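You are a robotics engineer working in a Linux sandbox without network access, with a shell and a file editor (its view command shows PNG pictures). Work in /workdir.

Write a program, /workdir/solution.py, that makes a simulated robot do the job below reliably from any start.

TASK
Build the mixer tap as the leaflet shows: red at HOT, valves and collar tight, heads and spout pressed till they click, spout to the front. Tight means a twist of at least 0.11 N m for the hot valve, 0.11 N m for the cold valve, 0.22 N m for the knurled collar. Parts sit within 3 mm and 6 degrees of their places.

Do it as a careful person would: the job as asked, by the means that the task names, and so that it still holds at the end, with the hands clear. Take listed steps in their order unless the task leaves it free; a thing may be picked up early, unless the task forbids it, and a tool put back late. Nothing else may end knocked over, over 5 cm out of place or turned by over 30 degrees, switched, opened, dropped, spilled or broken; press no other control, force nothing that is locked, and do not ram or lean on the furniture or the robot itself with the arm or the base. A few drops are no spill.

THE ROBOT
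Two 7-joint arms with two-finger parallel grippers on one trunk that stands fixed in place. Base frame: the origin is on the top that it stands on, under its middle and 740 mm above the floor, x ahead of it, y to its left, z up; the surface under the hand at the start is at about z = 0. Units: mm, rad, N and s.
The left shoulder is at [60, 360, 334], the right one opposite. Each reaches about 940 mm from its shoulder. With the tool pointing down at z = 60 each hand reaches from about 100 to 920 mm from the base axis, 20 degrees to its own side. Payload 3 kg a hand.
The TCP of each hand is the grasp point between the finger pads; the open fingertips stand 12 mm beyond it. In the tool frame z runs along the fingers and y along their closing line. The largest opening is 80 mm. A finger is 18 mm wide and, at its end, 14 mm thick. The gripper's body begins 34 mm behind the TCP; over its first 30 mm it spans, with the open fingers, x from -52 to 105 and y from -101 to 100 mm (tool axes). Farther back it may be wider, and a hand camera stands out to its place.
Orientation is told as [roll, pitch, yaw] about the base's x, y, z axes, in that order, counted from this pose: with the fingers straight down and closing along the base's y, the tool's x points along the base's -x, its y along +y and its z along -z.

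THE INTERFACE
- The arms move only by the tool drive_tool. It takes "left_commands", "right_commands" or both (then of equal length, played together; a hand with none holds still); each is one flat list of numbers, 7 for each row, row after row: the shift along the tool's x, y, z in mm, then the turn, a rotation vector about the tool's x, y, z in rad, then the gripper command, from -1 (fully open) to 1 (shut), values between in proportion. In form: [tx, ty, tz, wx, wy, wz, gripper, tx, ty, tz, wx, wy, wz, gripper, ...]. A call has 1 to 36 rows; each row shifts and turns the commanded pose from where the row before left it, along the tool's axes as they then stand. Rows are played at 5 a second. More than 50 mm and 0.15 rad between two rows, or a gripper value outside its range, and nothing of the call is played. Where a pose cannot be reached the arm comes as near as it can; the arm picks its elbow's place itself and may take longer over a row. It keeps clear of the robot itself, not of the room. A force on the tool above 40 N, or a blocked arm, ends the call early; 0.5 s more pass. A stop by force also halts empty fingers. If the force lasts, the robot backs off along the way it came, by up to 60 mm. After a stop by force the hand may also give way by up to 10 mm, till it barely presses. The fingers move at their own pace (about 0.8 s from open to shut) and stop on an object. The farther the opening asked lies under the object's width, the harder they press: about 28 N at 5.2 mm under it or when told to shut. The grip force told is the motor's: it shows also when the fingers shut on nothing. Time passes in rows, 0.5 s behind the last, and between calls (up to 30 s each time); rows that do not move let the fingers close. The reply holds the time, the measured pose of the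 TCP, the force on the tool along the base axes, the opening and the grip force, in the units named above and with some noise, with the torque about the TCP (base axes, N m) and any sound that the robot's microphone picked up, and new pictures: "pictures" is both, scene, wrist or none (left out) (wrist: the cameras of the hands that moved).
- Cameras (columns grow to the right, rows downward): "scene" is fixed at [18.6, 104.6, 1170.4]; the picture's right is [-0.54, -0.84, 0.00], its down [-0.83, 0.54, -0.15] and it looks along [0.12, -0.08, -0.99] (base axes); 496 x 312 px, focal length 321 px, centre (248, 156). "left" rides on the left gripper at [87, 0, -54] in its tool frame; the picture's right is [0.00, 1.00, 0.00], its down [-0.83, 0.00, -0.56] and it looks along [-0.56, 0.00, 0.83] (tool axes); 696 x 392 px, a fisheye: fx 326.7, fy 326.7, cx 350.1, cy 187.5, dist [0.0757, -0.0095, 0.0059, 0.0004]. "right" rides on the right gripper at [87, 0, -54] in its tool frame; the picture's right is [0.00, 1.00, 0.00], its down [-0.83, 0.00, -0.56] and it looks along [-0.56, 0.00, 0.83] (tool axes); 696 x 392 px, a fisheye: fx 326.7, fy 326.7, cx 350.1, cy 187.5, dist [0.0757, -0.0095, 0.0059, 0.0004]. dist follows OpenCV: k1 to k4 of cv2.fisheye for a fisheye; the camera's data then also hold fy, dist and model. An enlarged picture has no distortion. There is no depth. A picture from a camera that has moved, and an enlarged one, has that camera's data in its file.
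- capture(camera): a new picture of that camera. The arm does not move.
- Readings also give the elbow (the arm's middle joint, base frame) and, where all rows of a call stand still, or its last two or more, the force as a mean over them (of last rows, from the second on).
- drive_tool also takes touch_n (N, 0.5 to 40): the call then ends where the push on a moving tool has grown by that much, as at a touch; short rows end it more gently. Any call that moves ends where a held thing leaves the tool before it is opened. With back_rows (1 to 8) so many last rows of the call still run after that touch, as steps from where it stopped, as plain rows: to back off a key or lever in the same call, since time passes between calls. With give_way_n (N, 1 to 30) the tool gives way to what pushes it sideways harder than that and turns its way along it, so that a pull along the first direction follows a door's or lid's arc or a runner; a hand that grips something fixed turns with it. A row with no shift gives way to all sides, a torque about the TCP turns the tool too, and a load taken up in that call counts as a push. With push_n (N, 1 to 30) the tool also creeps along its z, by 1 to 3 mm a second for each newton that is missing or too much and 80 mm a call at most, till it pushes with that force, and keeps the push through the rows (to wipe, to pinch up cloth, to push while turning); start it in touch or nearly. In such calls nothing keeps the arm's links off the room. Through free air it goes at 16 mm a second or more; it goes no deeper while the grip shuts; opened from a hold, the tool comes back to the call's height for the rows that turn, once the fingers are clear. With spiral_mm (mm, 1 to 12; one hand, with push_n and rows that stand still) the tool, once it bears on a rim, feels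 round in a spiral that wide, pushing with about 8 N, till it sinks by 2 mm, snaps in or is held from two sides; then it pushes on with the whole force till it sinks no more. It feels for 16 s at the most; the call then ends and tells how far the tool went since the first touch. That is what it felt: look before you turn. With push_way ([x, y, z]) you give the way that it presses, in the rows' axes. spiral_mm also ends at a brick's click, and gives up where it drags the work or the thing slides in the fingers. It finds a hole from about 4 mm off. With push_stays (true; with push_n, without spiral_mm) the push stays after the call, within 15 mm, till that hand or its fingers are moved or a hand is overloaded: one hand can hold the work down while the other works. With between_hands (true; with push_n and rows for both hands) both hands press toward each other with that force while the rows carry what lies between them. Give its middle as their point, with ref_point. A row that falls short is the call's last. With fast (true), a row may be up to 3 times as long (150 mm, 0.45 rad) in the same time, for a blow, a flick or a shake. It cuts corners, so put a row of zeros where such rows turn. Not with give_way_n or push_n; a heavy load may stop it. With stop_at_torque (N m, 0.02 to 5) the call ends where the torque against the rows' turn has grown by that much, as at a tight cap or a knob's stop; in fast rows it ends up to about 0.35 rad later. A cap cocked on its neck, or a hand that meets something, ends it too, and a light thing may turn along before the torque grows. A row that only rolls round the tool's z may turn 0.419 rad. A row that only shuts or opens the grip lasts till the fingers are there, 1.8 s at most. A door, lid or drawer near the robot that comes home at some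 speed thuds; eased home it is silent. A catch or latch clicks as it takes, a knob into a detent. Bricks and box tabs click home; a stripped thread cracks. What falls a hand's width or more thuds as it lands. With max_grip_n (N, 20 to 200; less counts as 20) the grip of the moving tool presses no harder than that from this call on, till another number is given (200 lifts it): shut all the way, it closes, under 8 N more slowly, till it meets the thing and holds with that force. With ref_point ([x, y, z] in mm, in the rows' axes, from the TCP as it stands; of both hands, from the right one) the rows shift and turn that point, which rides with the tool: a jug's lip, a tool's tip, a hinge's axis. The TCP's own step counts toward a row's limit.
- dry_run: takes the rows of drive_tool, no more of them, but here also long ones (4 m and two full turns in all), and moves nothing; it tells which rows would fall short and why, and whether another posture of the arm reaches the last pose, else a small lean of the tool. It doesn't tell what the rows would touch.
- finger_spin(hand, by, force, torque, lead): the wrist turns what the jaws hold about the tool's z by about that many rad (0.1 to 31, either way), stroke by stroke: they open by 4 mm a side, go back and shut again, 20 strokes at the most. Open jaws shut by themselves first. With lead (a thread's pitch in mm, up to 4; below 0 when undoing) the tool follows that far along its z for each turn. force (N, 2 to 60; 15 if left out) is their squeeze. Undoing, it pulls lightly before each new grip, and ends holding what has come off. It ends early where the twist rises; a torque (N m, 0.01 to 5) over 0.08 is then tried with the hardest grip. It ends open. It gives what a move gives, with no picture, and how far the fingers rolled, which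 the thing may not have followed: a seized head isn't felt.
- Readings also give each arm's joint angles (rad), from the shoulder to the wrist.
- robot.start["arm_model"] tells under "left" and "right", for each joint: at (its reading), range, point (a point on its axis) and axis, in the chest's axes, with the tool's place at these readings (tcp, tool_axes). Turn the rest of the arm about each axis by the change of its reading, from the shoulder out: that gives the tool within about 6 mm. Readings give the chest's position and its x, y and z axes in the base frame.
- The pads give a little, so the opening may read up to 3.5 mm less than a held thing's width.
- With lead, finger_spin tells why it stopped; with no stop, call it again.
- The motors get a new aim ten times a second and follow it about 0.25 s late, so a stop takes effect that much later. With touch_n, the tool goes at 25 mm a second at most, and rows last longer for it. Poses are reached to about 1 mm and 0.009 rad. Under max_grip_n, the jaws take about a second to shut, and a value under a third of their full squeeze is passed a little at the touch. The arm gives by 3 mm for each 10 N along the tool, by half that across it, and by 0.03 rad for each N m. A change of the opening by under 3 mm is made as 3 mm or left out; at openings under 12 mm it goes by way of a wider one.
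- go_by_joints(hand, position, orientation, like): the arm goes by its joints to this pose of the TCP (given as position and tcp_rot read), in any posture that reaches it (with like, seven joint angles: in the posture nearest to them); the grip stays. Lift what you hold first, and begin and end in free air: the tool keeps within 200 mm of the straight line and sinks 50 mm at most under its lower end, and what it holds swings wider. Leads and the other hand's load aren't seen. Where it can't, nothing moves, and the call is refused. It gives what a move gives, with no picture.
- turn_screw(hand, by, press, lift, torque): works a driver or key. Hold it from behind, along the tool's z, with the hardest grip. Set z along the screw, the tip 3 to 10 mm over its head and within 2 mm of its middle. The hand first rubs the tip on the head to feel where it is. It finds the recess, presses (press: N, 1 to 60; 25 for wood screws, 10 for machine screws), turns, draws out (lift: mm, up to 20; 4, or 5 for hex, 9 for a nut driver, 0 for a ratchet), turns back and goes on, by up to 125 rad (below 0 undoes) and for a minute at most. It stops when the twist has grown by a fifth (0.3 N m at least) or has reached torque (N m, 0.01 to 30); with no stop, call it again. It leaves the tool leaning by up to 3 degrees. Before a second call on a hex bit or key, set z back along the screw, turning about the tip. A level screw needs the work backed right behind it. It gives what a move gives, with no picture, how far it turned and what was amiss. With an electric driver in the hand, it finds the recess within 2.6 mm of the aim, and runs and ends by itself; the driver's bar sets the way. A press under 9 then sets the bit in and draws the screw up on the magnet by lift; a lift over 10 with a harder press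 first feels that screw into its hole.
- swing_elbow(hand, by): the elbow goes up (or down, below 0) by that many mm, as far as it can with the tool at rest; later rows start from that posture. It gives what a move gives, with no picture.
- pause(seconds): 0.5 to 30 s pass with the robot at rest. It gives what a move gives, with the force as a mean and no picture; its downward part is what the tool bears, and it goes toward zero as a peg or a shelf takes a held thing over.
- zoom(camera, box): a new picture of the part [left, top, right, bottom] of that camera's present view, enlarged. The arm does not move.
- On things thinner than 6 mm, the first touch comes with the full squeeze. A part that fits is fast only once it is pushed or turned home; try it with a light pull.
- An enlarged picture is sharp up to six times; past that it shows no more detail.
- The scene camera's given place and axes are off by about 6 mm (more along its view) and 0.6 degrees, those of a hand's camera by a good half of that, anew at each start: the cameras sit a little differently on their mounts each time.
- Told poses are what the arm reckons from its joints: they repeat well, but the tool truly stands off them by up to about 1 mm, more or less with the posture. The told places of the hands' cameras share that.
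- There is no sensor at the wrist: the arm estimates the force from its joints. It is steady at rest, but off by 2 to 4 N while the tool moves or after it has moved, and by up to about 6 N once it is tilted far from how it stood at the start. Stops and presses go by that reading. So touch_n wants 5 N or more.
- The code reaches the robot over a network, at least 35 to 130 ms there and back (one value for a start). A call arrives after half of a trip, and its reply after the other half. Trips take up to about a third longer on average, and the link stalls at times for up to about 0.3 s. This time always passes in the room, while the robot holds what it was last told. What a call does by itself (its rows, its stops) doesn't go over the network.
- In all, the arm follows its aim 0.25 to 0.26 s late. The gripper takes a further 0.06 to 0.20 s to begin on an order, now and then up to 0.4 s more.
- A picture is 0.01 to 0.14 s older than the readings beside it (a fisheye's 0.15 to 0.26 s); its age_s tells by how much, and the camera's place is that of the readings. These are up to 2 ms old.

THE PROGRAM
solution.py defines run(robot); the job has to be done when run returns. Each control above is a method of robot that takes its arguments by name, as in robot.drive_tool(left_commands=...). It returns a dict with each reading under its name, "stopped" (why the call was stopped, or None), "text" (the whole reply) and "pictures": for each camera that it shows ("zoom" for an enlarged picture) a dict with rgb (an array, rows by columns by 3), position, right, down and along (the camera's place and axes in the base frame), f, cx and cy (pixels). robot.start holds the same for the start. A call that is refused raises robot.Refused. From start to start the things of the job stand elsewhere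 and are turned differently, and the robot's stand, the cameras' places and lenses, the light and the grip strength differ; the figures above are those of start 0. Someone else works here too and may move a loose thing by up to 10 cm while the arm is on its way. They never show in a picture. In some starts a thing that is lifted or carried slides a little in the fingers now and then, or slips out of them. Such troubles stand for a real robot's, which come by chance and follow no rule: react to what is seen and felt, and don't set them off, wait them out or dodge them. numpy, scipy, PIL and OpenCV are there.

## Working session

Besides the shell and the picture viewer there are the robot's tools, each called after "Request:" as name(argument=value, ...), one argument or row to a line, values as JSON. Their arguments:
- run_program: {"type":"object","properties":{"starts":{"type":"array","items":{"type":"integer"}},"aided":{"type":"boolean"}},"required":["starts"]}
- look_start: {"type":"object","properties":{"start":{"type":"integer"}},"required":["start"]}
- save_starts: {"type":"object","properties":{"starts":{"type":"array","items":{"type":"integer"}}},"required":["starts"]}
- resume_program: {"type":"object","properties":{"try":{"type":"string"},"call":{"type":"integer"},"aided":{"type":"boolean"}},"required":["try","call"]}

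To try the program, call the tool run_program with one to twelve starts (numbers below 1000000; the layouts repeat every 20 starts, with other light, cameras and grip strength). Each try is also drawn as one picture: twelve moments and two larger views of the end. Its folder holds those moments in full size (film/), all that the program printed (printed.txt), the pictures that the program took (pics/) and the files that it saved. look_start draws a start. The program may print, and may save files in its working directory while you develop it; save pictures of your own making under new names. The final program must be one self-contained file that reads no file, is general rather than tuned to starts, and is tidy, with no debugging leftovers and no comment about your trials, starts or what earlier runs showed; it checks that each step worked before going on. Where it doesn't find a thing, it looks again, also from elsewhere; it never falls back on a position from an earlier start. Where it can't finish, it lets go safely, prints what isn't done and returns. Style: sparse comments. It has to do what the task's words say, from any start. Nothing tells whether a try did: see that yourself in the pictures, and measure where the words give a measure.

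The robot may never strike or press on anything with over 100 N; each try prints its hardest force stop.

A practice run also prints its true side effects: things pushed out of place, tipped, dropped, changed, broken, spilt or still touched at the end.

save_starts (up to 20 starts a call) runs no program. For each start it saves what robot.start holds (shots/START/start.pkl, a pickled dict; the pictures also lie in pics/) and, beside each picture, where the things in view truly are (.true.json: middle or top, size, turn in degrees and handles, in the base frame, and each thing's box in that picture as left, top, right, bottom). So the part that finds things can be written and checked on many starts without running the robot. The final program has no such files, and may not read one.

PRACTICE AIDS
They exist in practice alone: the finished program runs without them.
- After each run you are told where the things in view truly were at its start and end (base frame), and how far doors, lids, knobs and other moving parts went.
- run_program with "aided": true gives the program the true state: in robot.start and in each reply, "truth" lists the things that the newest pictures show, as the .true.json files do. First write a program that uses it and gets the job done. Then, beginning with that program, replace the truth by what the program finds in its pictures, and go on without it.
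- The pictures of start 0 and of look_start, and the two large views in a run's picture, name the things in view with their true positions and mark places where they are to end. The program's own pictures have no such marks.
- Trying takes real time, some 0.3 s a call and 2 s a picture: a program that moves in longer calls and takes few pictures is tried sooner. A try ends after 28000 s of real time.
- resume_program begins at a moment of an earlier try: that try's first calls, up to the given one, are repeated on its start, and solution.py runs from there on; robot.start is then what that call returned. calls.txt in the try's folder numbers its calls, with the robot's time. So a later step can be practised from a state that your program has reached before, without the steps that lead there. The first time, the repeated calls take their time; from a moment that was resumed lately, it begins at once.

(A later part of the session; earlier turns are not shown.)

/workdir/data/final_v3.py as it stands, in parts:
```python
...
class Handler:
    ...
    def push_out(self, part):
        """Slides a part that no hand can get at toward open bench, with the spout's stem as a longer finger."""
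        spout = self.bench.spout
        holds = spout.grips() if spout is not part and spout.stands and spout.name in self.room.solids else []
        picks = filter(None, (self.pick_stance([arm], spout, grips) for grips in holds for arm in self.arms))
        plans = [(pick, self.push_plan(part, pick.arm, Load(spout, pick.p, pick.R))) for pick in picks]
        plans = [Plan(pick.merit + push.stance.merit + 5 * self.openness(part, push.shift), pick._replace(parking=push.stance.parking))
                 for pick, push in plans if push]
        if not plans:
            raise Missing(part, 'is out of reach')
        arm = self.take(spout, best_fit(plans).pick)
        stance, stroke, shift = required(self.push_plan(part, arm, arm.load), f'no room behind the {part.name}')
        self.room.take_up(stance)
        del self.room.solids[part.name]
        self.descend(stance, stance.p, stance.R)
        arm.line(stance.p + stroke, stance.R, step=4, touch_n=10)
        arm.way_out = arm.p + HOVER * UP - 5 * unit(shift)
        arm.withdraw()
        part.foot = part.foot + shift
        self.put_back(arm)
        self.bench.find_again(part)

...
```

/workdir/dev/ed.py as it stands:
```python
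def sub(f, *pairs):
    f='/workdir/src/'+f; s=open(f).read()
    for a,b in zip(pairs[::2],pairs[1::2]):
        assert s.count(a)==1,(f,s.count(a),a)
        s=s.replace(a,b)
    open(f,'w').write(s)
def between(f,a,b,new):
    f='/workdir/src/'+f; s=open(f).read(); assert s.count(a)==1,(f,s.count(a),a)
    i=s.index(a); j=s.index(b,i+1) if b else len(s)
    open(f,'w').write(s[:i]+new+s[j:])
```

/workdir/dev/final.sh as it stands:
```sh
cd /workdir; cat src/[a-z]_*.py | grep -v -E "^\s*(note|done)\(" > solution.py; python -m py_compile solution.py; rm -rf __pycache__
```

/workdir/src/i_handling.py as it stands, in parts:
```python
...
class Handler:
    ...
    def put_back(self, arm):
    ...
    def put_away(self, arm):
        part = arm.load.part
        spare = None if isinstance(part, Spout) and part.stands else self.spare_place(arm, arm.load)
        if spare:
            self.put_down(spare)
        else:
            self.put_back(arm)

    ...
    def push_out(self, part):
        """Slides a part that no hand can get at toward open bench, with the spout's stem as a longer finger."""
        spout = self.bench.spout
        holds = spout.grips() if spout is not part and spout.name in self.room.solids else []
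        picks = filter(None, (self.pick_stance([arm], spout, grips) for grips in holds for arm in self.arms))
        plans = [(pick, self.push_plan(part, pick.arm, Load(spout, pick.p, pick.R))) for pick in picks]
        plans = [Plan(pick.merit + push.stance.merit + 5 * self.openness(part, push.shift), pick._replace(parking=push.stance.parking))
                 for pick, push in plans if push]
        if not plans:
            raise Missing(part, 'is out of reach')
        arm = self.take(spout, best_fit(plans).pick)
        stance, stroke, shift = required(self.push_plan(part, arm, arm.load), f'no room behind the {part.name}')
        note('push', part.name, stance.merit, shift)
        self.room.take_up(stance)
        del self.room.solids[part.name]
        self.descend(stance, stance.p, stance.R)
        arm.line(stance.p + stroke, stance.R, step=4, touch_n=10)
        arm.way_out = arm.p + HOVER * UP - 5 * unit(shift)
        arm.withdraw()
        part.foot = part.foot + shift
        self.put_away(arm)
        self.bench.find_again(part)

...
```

Request:
run_program(
  starts=[8,28,48,68],
  aided=true,
)

```text
start 8: the program ran to its end; ended at 8026 s after 5483 calls; force stops 0; side effects: none; picture: runs/069_start8/film.png
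truly, at the start (base frame, mm): valve shroud middle [206.0, 161.0, 22.0], turned 167.0 degrees; valve shroud middle [60.0, -102.0, 22.0], turned 144.0 degrees; spout bush middle [415.0, -68.0, 13.0], turned -124.0 degrees; hot valve middle [315.0, 118.0, 33.0], turned -90.0 degrees; hot tap head middle [358.0, -571.0, 16.0], turned -51.0 degrees; cold valve middle [306.0, -29.0, 11.0], turned 95.0 degrees; cold tap head middle [267.0, -551.0, 16.0], turned -105.0 degrees; knurled collar middle [185.0, -334.0, 10.0], turned -56.0 degrees; swan neck spout middle [317.0, -450.0, 115.0], turned -90.0 degrees; leaflet middle [609.0, -101.0, 133.0], turned -78.0 degrees
truly, at the end (base frame, mm): valve shroud middle [276.0, -109.0, 104.0], turned 18.0 degrees; valve shroud middle [275.0, -290.0, 104.0], turned -111.0 degrees; spout bush middle [275.0, -200.0, 103.0], turned -157.0 degrees; hot tap head middle [275.0, -110.0, 143.0], turned 69.0 degrees; cold tap head middle [275.0, -290.0, 143.0], turned -45.0 degrees; knurled collar middle [185.0, -334.0, 10.0], turned -56.0 degrees; swan neck spout middle [414.0, -467.0, 13.0], turned 151.0 degrees
The hot valve is tight at 0.37 N m.
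Trying again: no room at the cold valve.
Trying again: the cold valve has moved.
The cold valve is tight at 0.41 N m.
Trying again: the spout was dropped for a test.
Trying again: the collar is out of reach.
Trying again: the collar is out of reach.
Trying again: the collar is out of reach.
Trying again: the collar is out of reach.
Trying again: the collar is out of reach.
Trying again: the collar is out of reach.
Trying again: the collar is out of reach.
Trying again: the collar is out of reach.
Trying again: the collar is out of reach.
Trying again: the collar is out of reach.
Trying again: the collar is out of reach.
Trying again: the collar is not where it was.
Trying again: the collar is not where it was.
Trying again: the collar is not where it was.
Trying again: the collar is out of reach.
Trying again: the collar is out of reach.
Stopped: the collar is not where it was. Not fitted: collar, spout.

start 28: the program ran to its end; ended at 4187 s after 2771 calls; force stops 0; side effects: none; picture: runs/069_start28/film.png
truly, at the start (base frame, mm): valve shroud middle [206.0, 161.0, 22.0], turned 167.0 degrees; valve shroud middle [60.0, -102.0, 22.0], turned 144.0 degrees; spout bush middle [415.0, -68.0, 13.0], turned -124.0 degrees; hot valve middle [315.0, 118.0, 33.0], turned -90.0 degrees; hot tap head middle [358.0, -571.0, 16.0], turned -51.0 degrees; cold valve middle [306.0, -29.0, 11.0], turned 95.0 degrees; cold tap head middle [267.0, -551.0, 16.0], turned -105.0 degrees; knurled collar middle [185.0, -334.0, 10.0], turned -56.0 degrees; swan neck spout middle [317.0, -450.0, 115.0], turned -90.0 degrees; leaflet middle [609.0, -101.0, 133.0], turned -78.0 degrees
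truly, at the end (base frame, mm): valve shroud middle [276.0, -109.0, 104.0], turned 18.0 degrees; valve shroud middle [276.0, -290.0, 104.0], turned -96.0 degrees; spout bush middle [275.0, -200.0, 103.0], turned -139.0 degrees; hot tap head middle [275.0, -110.0, 143.0], turned 70.0 degrees; cold tap head middle [275.0, -290.0, 143.0], turned -44.0 degrees; knurled collar middle [185.0, -334.0, 10.0], turned -56.0 degrees; swan neck spout middle [493.0, -452.0, 34.0], turned 130.0 degrees
The hot valve is tight at 0.51 N m.
Trying again: no room at the cold valve.
Trying again: the cold valve has moved.
The cold valve is tight at 0.50 N m.
Trying again: the spout was dropped for a test.
Trying again: the right hand met something.
Trying again: the collar is out of reach.
Trying again: the collar is out of reach.
Trying again: the collar is out of reach.
Trying again: the collar is out of reach.
Trying again: the collar is out of reach.
Trying again: the collar is out of reach.
Trying again: the collar is out of reach.
Trying again: the collar is out of reach.
Trying again: the collar is not where it was.
Trying again: the collar has moved.
Trying again: the collar is out of reach.
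Trying again: the collar is out of reach.
Trying again: the collar has moved.
Trying again: the collar is out of reach.
Trying again: the collar is not where it was.
Stopped: the collar is out of reach. Not fitted: collar, spout.

start 48: the program ran to its end; ended at 6120 s after 4116 calls; force stops 0; side effects: none; picture: runs/069_start48/film.png
truly, at the start (base frame, mm): valve shroud middle [206.0, 161.0, 22.0], turned 167.0 degrees; spout bush middle [415.0, -68.0, 13.0], turned -124.0 degrees; hot valve middle [315.0, 118.0, 33.0], turned -90.0 degrees; hot tap head middle [358.0, -571.0, 16.0], turned -51.0 degrees; cold valve middle [306.0, -29.0, 11.0], turned 95.0 degrees; cold tap head middle [267.0, -551.0, 16.0], turned -105.0 degrees; knurled collar middle [185.0, -334.0, 10.0], turned -56.0 degrees; swan neck spout middle [317.0, -450.0, 115.0], turned -90.0 degrees; leaflet middle [609.0, -101.0, 133.0], turned -78.0 degrees
truly, at the end (base frame, mm): valve shroud middle [276.0, -110.0, 104.0], turned -118.0 degrees; valve shroud middle [275.0, -291.0, 104.0], turned -105.0 degrees; spout bush middle [275.0, -201.0, 103.0], turned -153.0 degrees; hot tap head middle [275.0, -110.0, 143.0], turned 47.0 degrees; cold tap head middle [275.0, -290.0, 143.0], turned -44.0 degrees; knurled collar middle [185.0, -334.0, 10.0], turned -56.0 degrees; swan neck spout middle [410.0, -427.0, 13.0], turned 38.0 degrees
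The hot valve is tight at 0.64 N m.
Trying again: the cold valve slipped out of the fingers.
The cold valve is tight at 0.80 N m.
Trying again: the hot shroud is not where it was.
Trying again: the hot head slipped out of the fingers.
Trying again: the hot head slipped out of the fingers.
Trying again: the spout was dropped for a test.
Trying again: the collar is out of reach.
Trying again: the collar is out of reach.
Trying again: the collar is out of reach.
Trying again: the collar is out of reach.
Trying again: the collar is out of reach.
Trying again: the collar is out of reach.
Trying again: the collar is out of reach.
Trying again: the collar is out of reach.
Trying again: the collar is out of reach.
Trying again: the collar is out of reach.
Trying again: the collar has moved.
Trying again: the collar is not where it was.
Trying again: the collar has moved.
Trying again: the collar is not where it was.
Trying again: the collar is out of reach.
Trying again: the collar is not where it was.
Stopped: the collar is not where it was. Not fitted: collar, spout.

start 68: the program ran to its end; ended at 5732 s after 4931 calls; force stops 0; side effects: none; picture: runs/069_start68/film.png
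truly, at the start (base frame, mm): valve shroud middle [206.0, 161.0, 22.0], turned 167.0 degrees; valve shroud middle [60.0, -102.0, 22.0], turned 144.0 degrees; spout bush middle [415.0, -68.0, 13.0], turned -124.0 degrees; hot valve middle [315.0, 118.0, 33.0], turned -90.0 degrees; hot tap head middle [358.0, -571.0, 16.0], turned -51.0 degrees; cold valve middle [306.0, -29.0, 11.0], turned 95.0 degrees; cold tap head middle [267.0, -551.0, 16.0], turned -105.0 degrees; knurled collar middle [185.0, -334.0, 10.0], turned -56.0 degrees; swan neck spout middle [317.0, -450.0, 115.0], turned -90.0 degrees; leaflet middle [609.0, -101.0, 133.0], turned -78.0 degrees
truly, at the end (base frame, mm): valve shroud middle [206.0, 161.0, 22.0], turned 167.0 degrees; valve shroud middle [60.0, -102.0, 22.0], turned 144.0 degrees; spout bush middle [415.0, -68.0, 13.0], turned -124.0 degrees; hot valve middle [275.0, -110.0, 113.0], turned -97.0 degrees; hot tap head middle [358.0, -571.0, 16.0], turned -51.0 degrees; cold valve middle [511.0, 103.0, 11.0], turned 87.0 degrees; cold tap head middle [267.0, -551.0, 16.0], turned -105.0 degrees; knurled collar middle [185.0, -334.0, 10.0], turned -56.0 degrees; swan neck spout middle [317.0, -450.0, 115.0], turned -90.0 degrees
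The hot valve is tight at 0.63 N m.
Trying again: no room at the cold valve.
Trying again: the cold valve has moved.
Trying again: the cold valve slipped out of the fingers.
Trying again: the cold valve is out of reach.
Trying again: the cold valve is out of reach.
Trying again: the cold valve is out of reach.
Trying again: the cold valve is out of reach.
Trying again: the cold valve is out of reach.
Trying again: the cold valve is out of reach.
Trying again: the cold valve is out of reach.
Trying again: the cold valve is out of reach.
Trying again: the cold valve is out of reach.
Trying again: the cold valve is out of reach.
Trying again: the cold valve is out of reach.
Trying again: the cold valve is out of reach.
Trying again: the cold valve is out of reach.
Trying again: the cold valve is out of reach.
Stopped: the cold valve is out of reach. Not fitted: cold valve, hot shroud, cold shroud, hot head, cold head, bush, collar, spout.
```

```bash
cd /workdir; cp data/final_v3.py solution.py; for s in 8 28 48; do echo "== $s"; grep -E "^   # " runs/069_start$s/log.txt | sed -n '/dropped for a test/,$p' | grep -v "# seen" | head -14 | cut -c1-170; done; echo == 68;  grep -E "^   # " runs/069_start68/log.txt | sed -n '/slipped/,$p' | head -24 | cut -c1-170
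```

```text
== 8
   # SETBACK the spout was dropped for a test
   # fallen 0.95 [ 539.85 -469.68   15.89] [-0.02  1.    0.01] [0. 0. 0.]
   # closer 0.47 [ 543.33 -474.32   23.95] [-0.03  1.   -0.06]
   # ===== collar None
   # ===== collar None
   # ===== collar None
   # SETBACK the collar is out of reach
   # ===== collar None
   # ===== collar None
   # ===== collar None
   # SETBACK the collar is out of reach
   # ===== collar None
   # ===== collar None
   # ===== collar None
== 28
   # SETBACK the spout was dropped for a test
   # fallen 0.85 [ 613.86 -418.1    13.62] [ 0.39 -0.92  0.02] [0. 0. 0.]
   # closer 0.48 [ 616.49 -411.85   28.2 ] [ 0.28 -0.96 -0.07]
   # ===== collar None
   # ===== collar None
   # ===== collar None
   # look spout 0.58 [ 618.56 -418.32   28.67] [ 2.07 -6.47  0.47] [-0.65  0.66  0.38] [-0.74 -0.66 -0.1 ]
   # look spout 0.54 [ 618.67 -418.26   28.93] [0.11 0.06 0.26] [-0.65  0.66  0.38] [-0.74 -0.66 -0.11]
   # SETBACK the right hand met something
   # ===== collar None
   # ===== collar None
   # ===== collar None
   # SETBACK the collar is out of reach
   # ===== collar None
== 48
   # SETBACK the spout was dropped for a test
   # fallen 0.95 [ 533.88 -402.54   20.82] [ 0.02 -1.   -0.05] [0. 0. 0.]
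   # closer 0.41 [ 535.77 -395.67   31.92] [-0.1  -0.99 -0.06]
   # ===== collar None
   # ===== collar None
   # ===== collar None
   # SETBACK the collar is out of reach
   # ===== collar None
   # ===== collar None
   # ===== collar None
   # SETBACK the collar is out of reach
   # ===== collar None
   # ===== collar None
   # ===== collar None
== 68
   # SETBACK the cold valve slipped out of the fingers
   # seen [486.31 103.58  15.  ] 0.75 [482.85 105.44  11.3 ] [1.   0.01 0.  ] False
   # ===== cold valve None
   # ===== cold valve None
   # ===== cold valve None
   # SETBACK the cold valve is out of reach
   # seen [487.92 103.89  15.  ] 0.87 [483.64 105.47  11.3 ] [ 1.   -0.02  0.  ] False
   # ===== cold valve None
   # ===== cold valve None
   # ===== cold valve None
   # SETBACK the cold valve is out of reach
   # seen [487.93 105.91  15.  ] 0.87 [483.39 105.71  11.3 ] [ 1.   -0.06  0.  ] False
   # ===== cold valve None
   # ===== cold valve None
   # ===== cold valve None
   # SETBACK the cold valve is out of reach
   # seen [487.92 103.88  15.  ] 0.87 [482.54 105.75  11.3 ] [ 1.   -0.04  0.  ] False
   # ===== cold valve None
   # ===== cold valve None
   # ===== cold valve None
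   # SETBACK the cold valve is out of reach
   # seen [487.94 105.91  15.  ] 0.87 [483.26 105.79  11.3 ] [ 1.   -0.04  0.  ] False
   # ===== cold valve None
   # ===== cold valve None
```

```bash
cd /workdir/dev; cat > /tmp/e.py <<'E'
from ed import *
sub('i_handling.py',
'''spout is not part and spout.name in self.room.solids else []''','''spout is not part and spout.stands and spout.name in self.room.solids else []''',
'''        part.foot = part.foot + shift
        self.put_away(arm)
''','''        part.foot = part.foot + shift
        self.put_back(arm)
''')
E
PYTHONPATH=. python /tmp/e.py; cd ..; sh dev/final.sh; cmp solution.py runs/068_start140/solution.py && cmp solution.py data/final_v3.py && echo identical; grep -c -E "truly|^\s*note\(|open\(|pickle|truth|dropped for" solution.py; python - <<'E'
from PIL import Image
ims=[Image.open(f'/workdir/runs/068_start{s}/film.png').convert('RGB').crop((0,600,640,1000)).resize((480,300)) for s in range(140,152)]
o=Image.new('RGB',(1440,1200))
for i,m in enumerate(ims): o.paste(m,(480*(i%3),300*(i//3)))
o.save('/workdir/tmp/ends.png')
E
grep -h -o -E "(valve|collar) is tight at [0-9.]+" runs/068_start*/printed.txt | awk '{k=$1; v=$NF; if(!(k in a)||v<a[k])a[k]=v; if(v>b[k])b[k]=v} END{for(k in a)print k,a[k],b[k]}'; grep -H slipped runs/068_start*/printed.txt | cut -c1-120
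```

```text
identical
0
valve 0.38 0.82
collar 0.47 1.03
runs/068_start148/printed.txt:Trying again: the hot valve slipped out of the fingers.
runs/068_start148/printed.txt:Trying again: the spout slipped out of the fingers.
runs/068_start148/printed.txt:Trying again: the collar slipped out of the fingers.
```

View /workdir/tmp/ends.png

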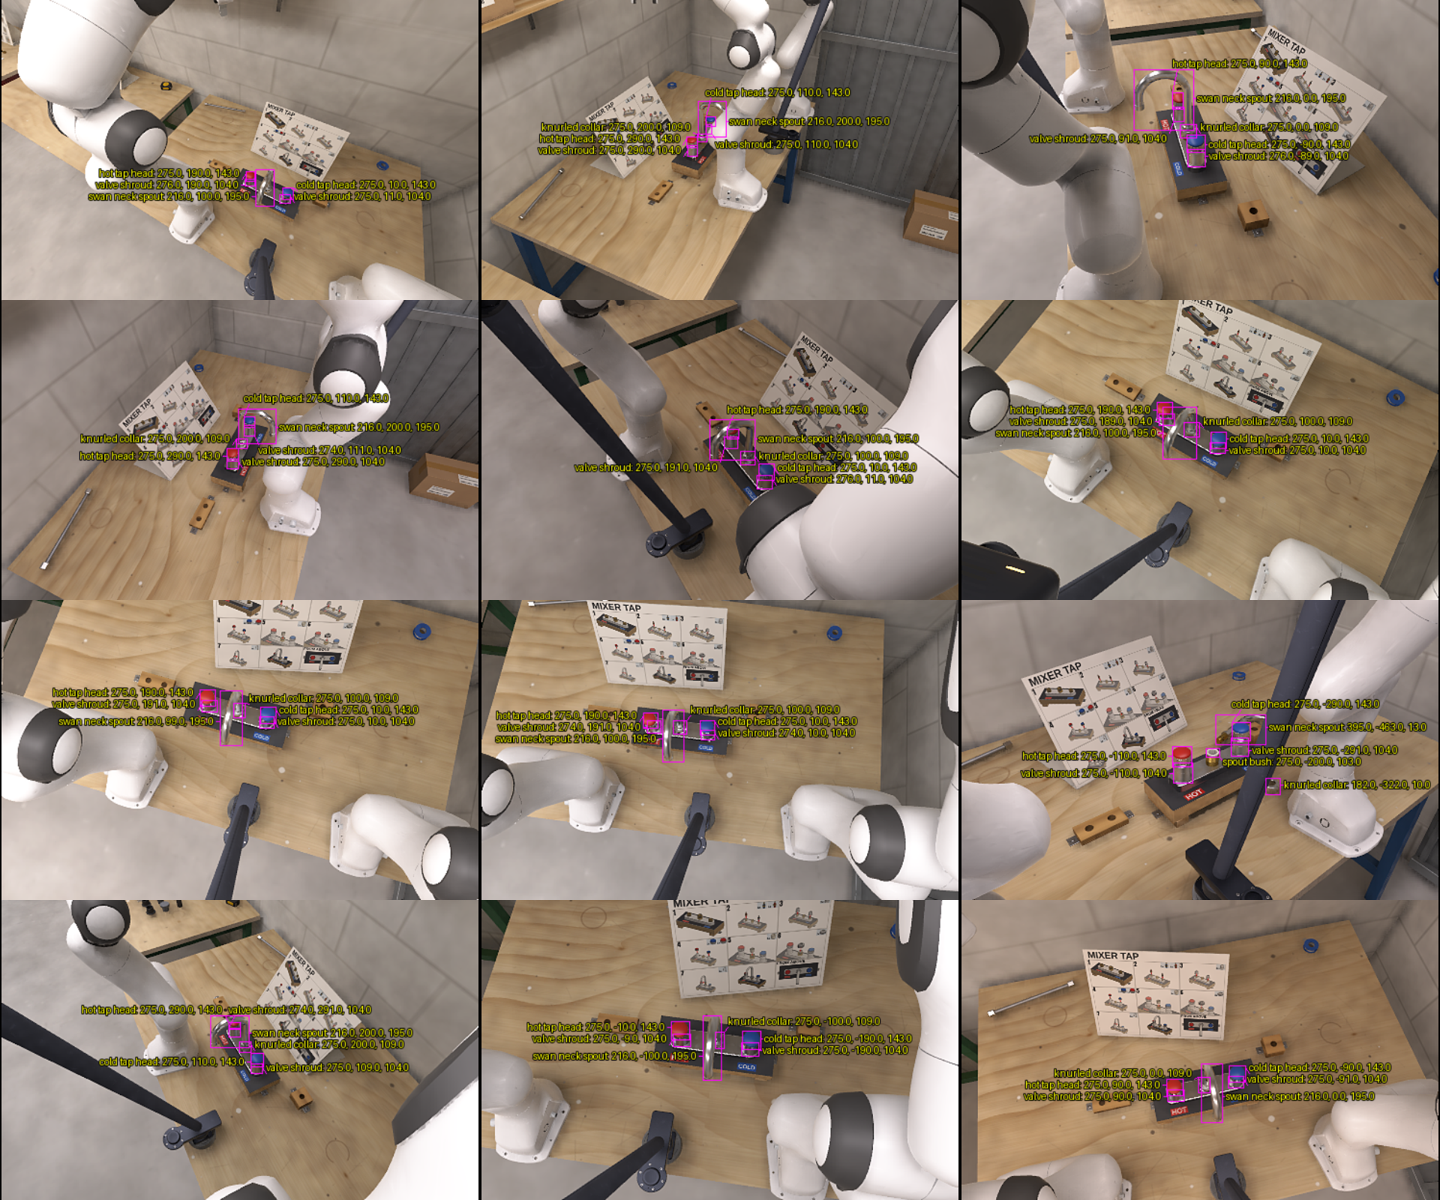

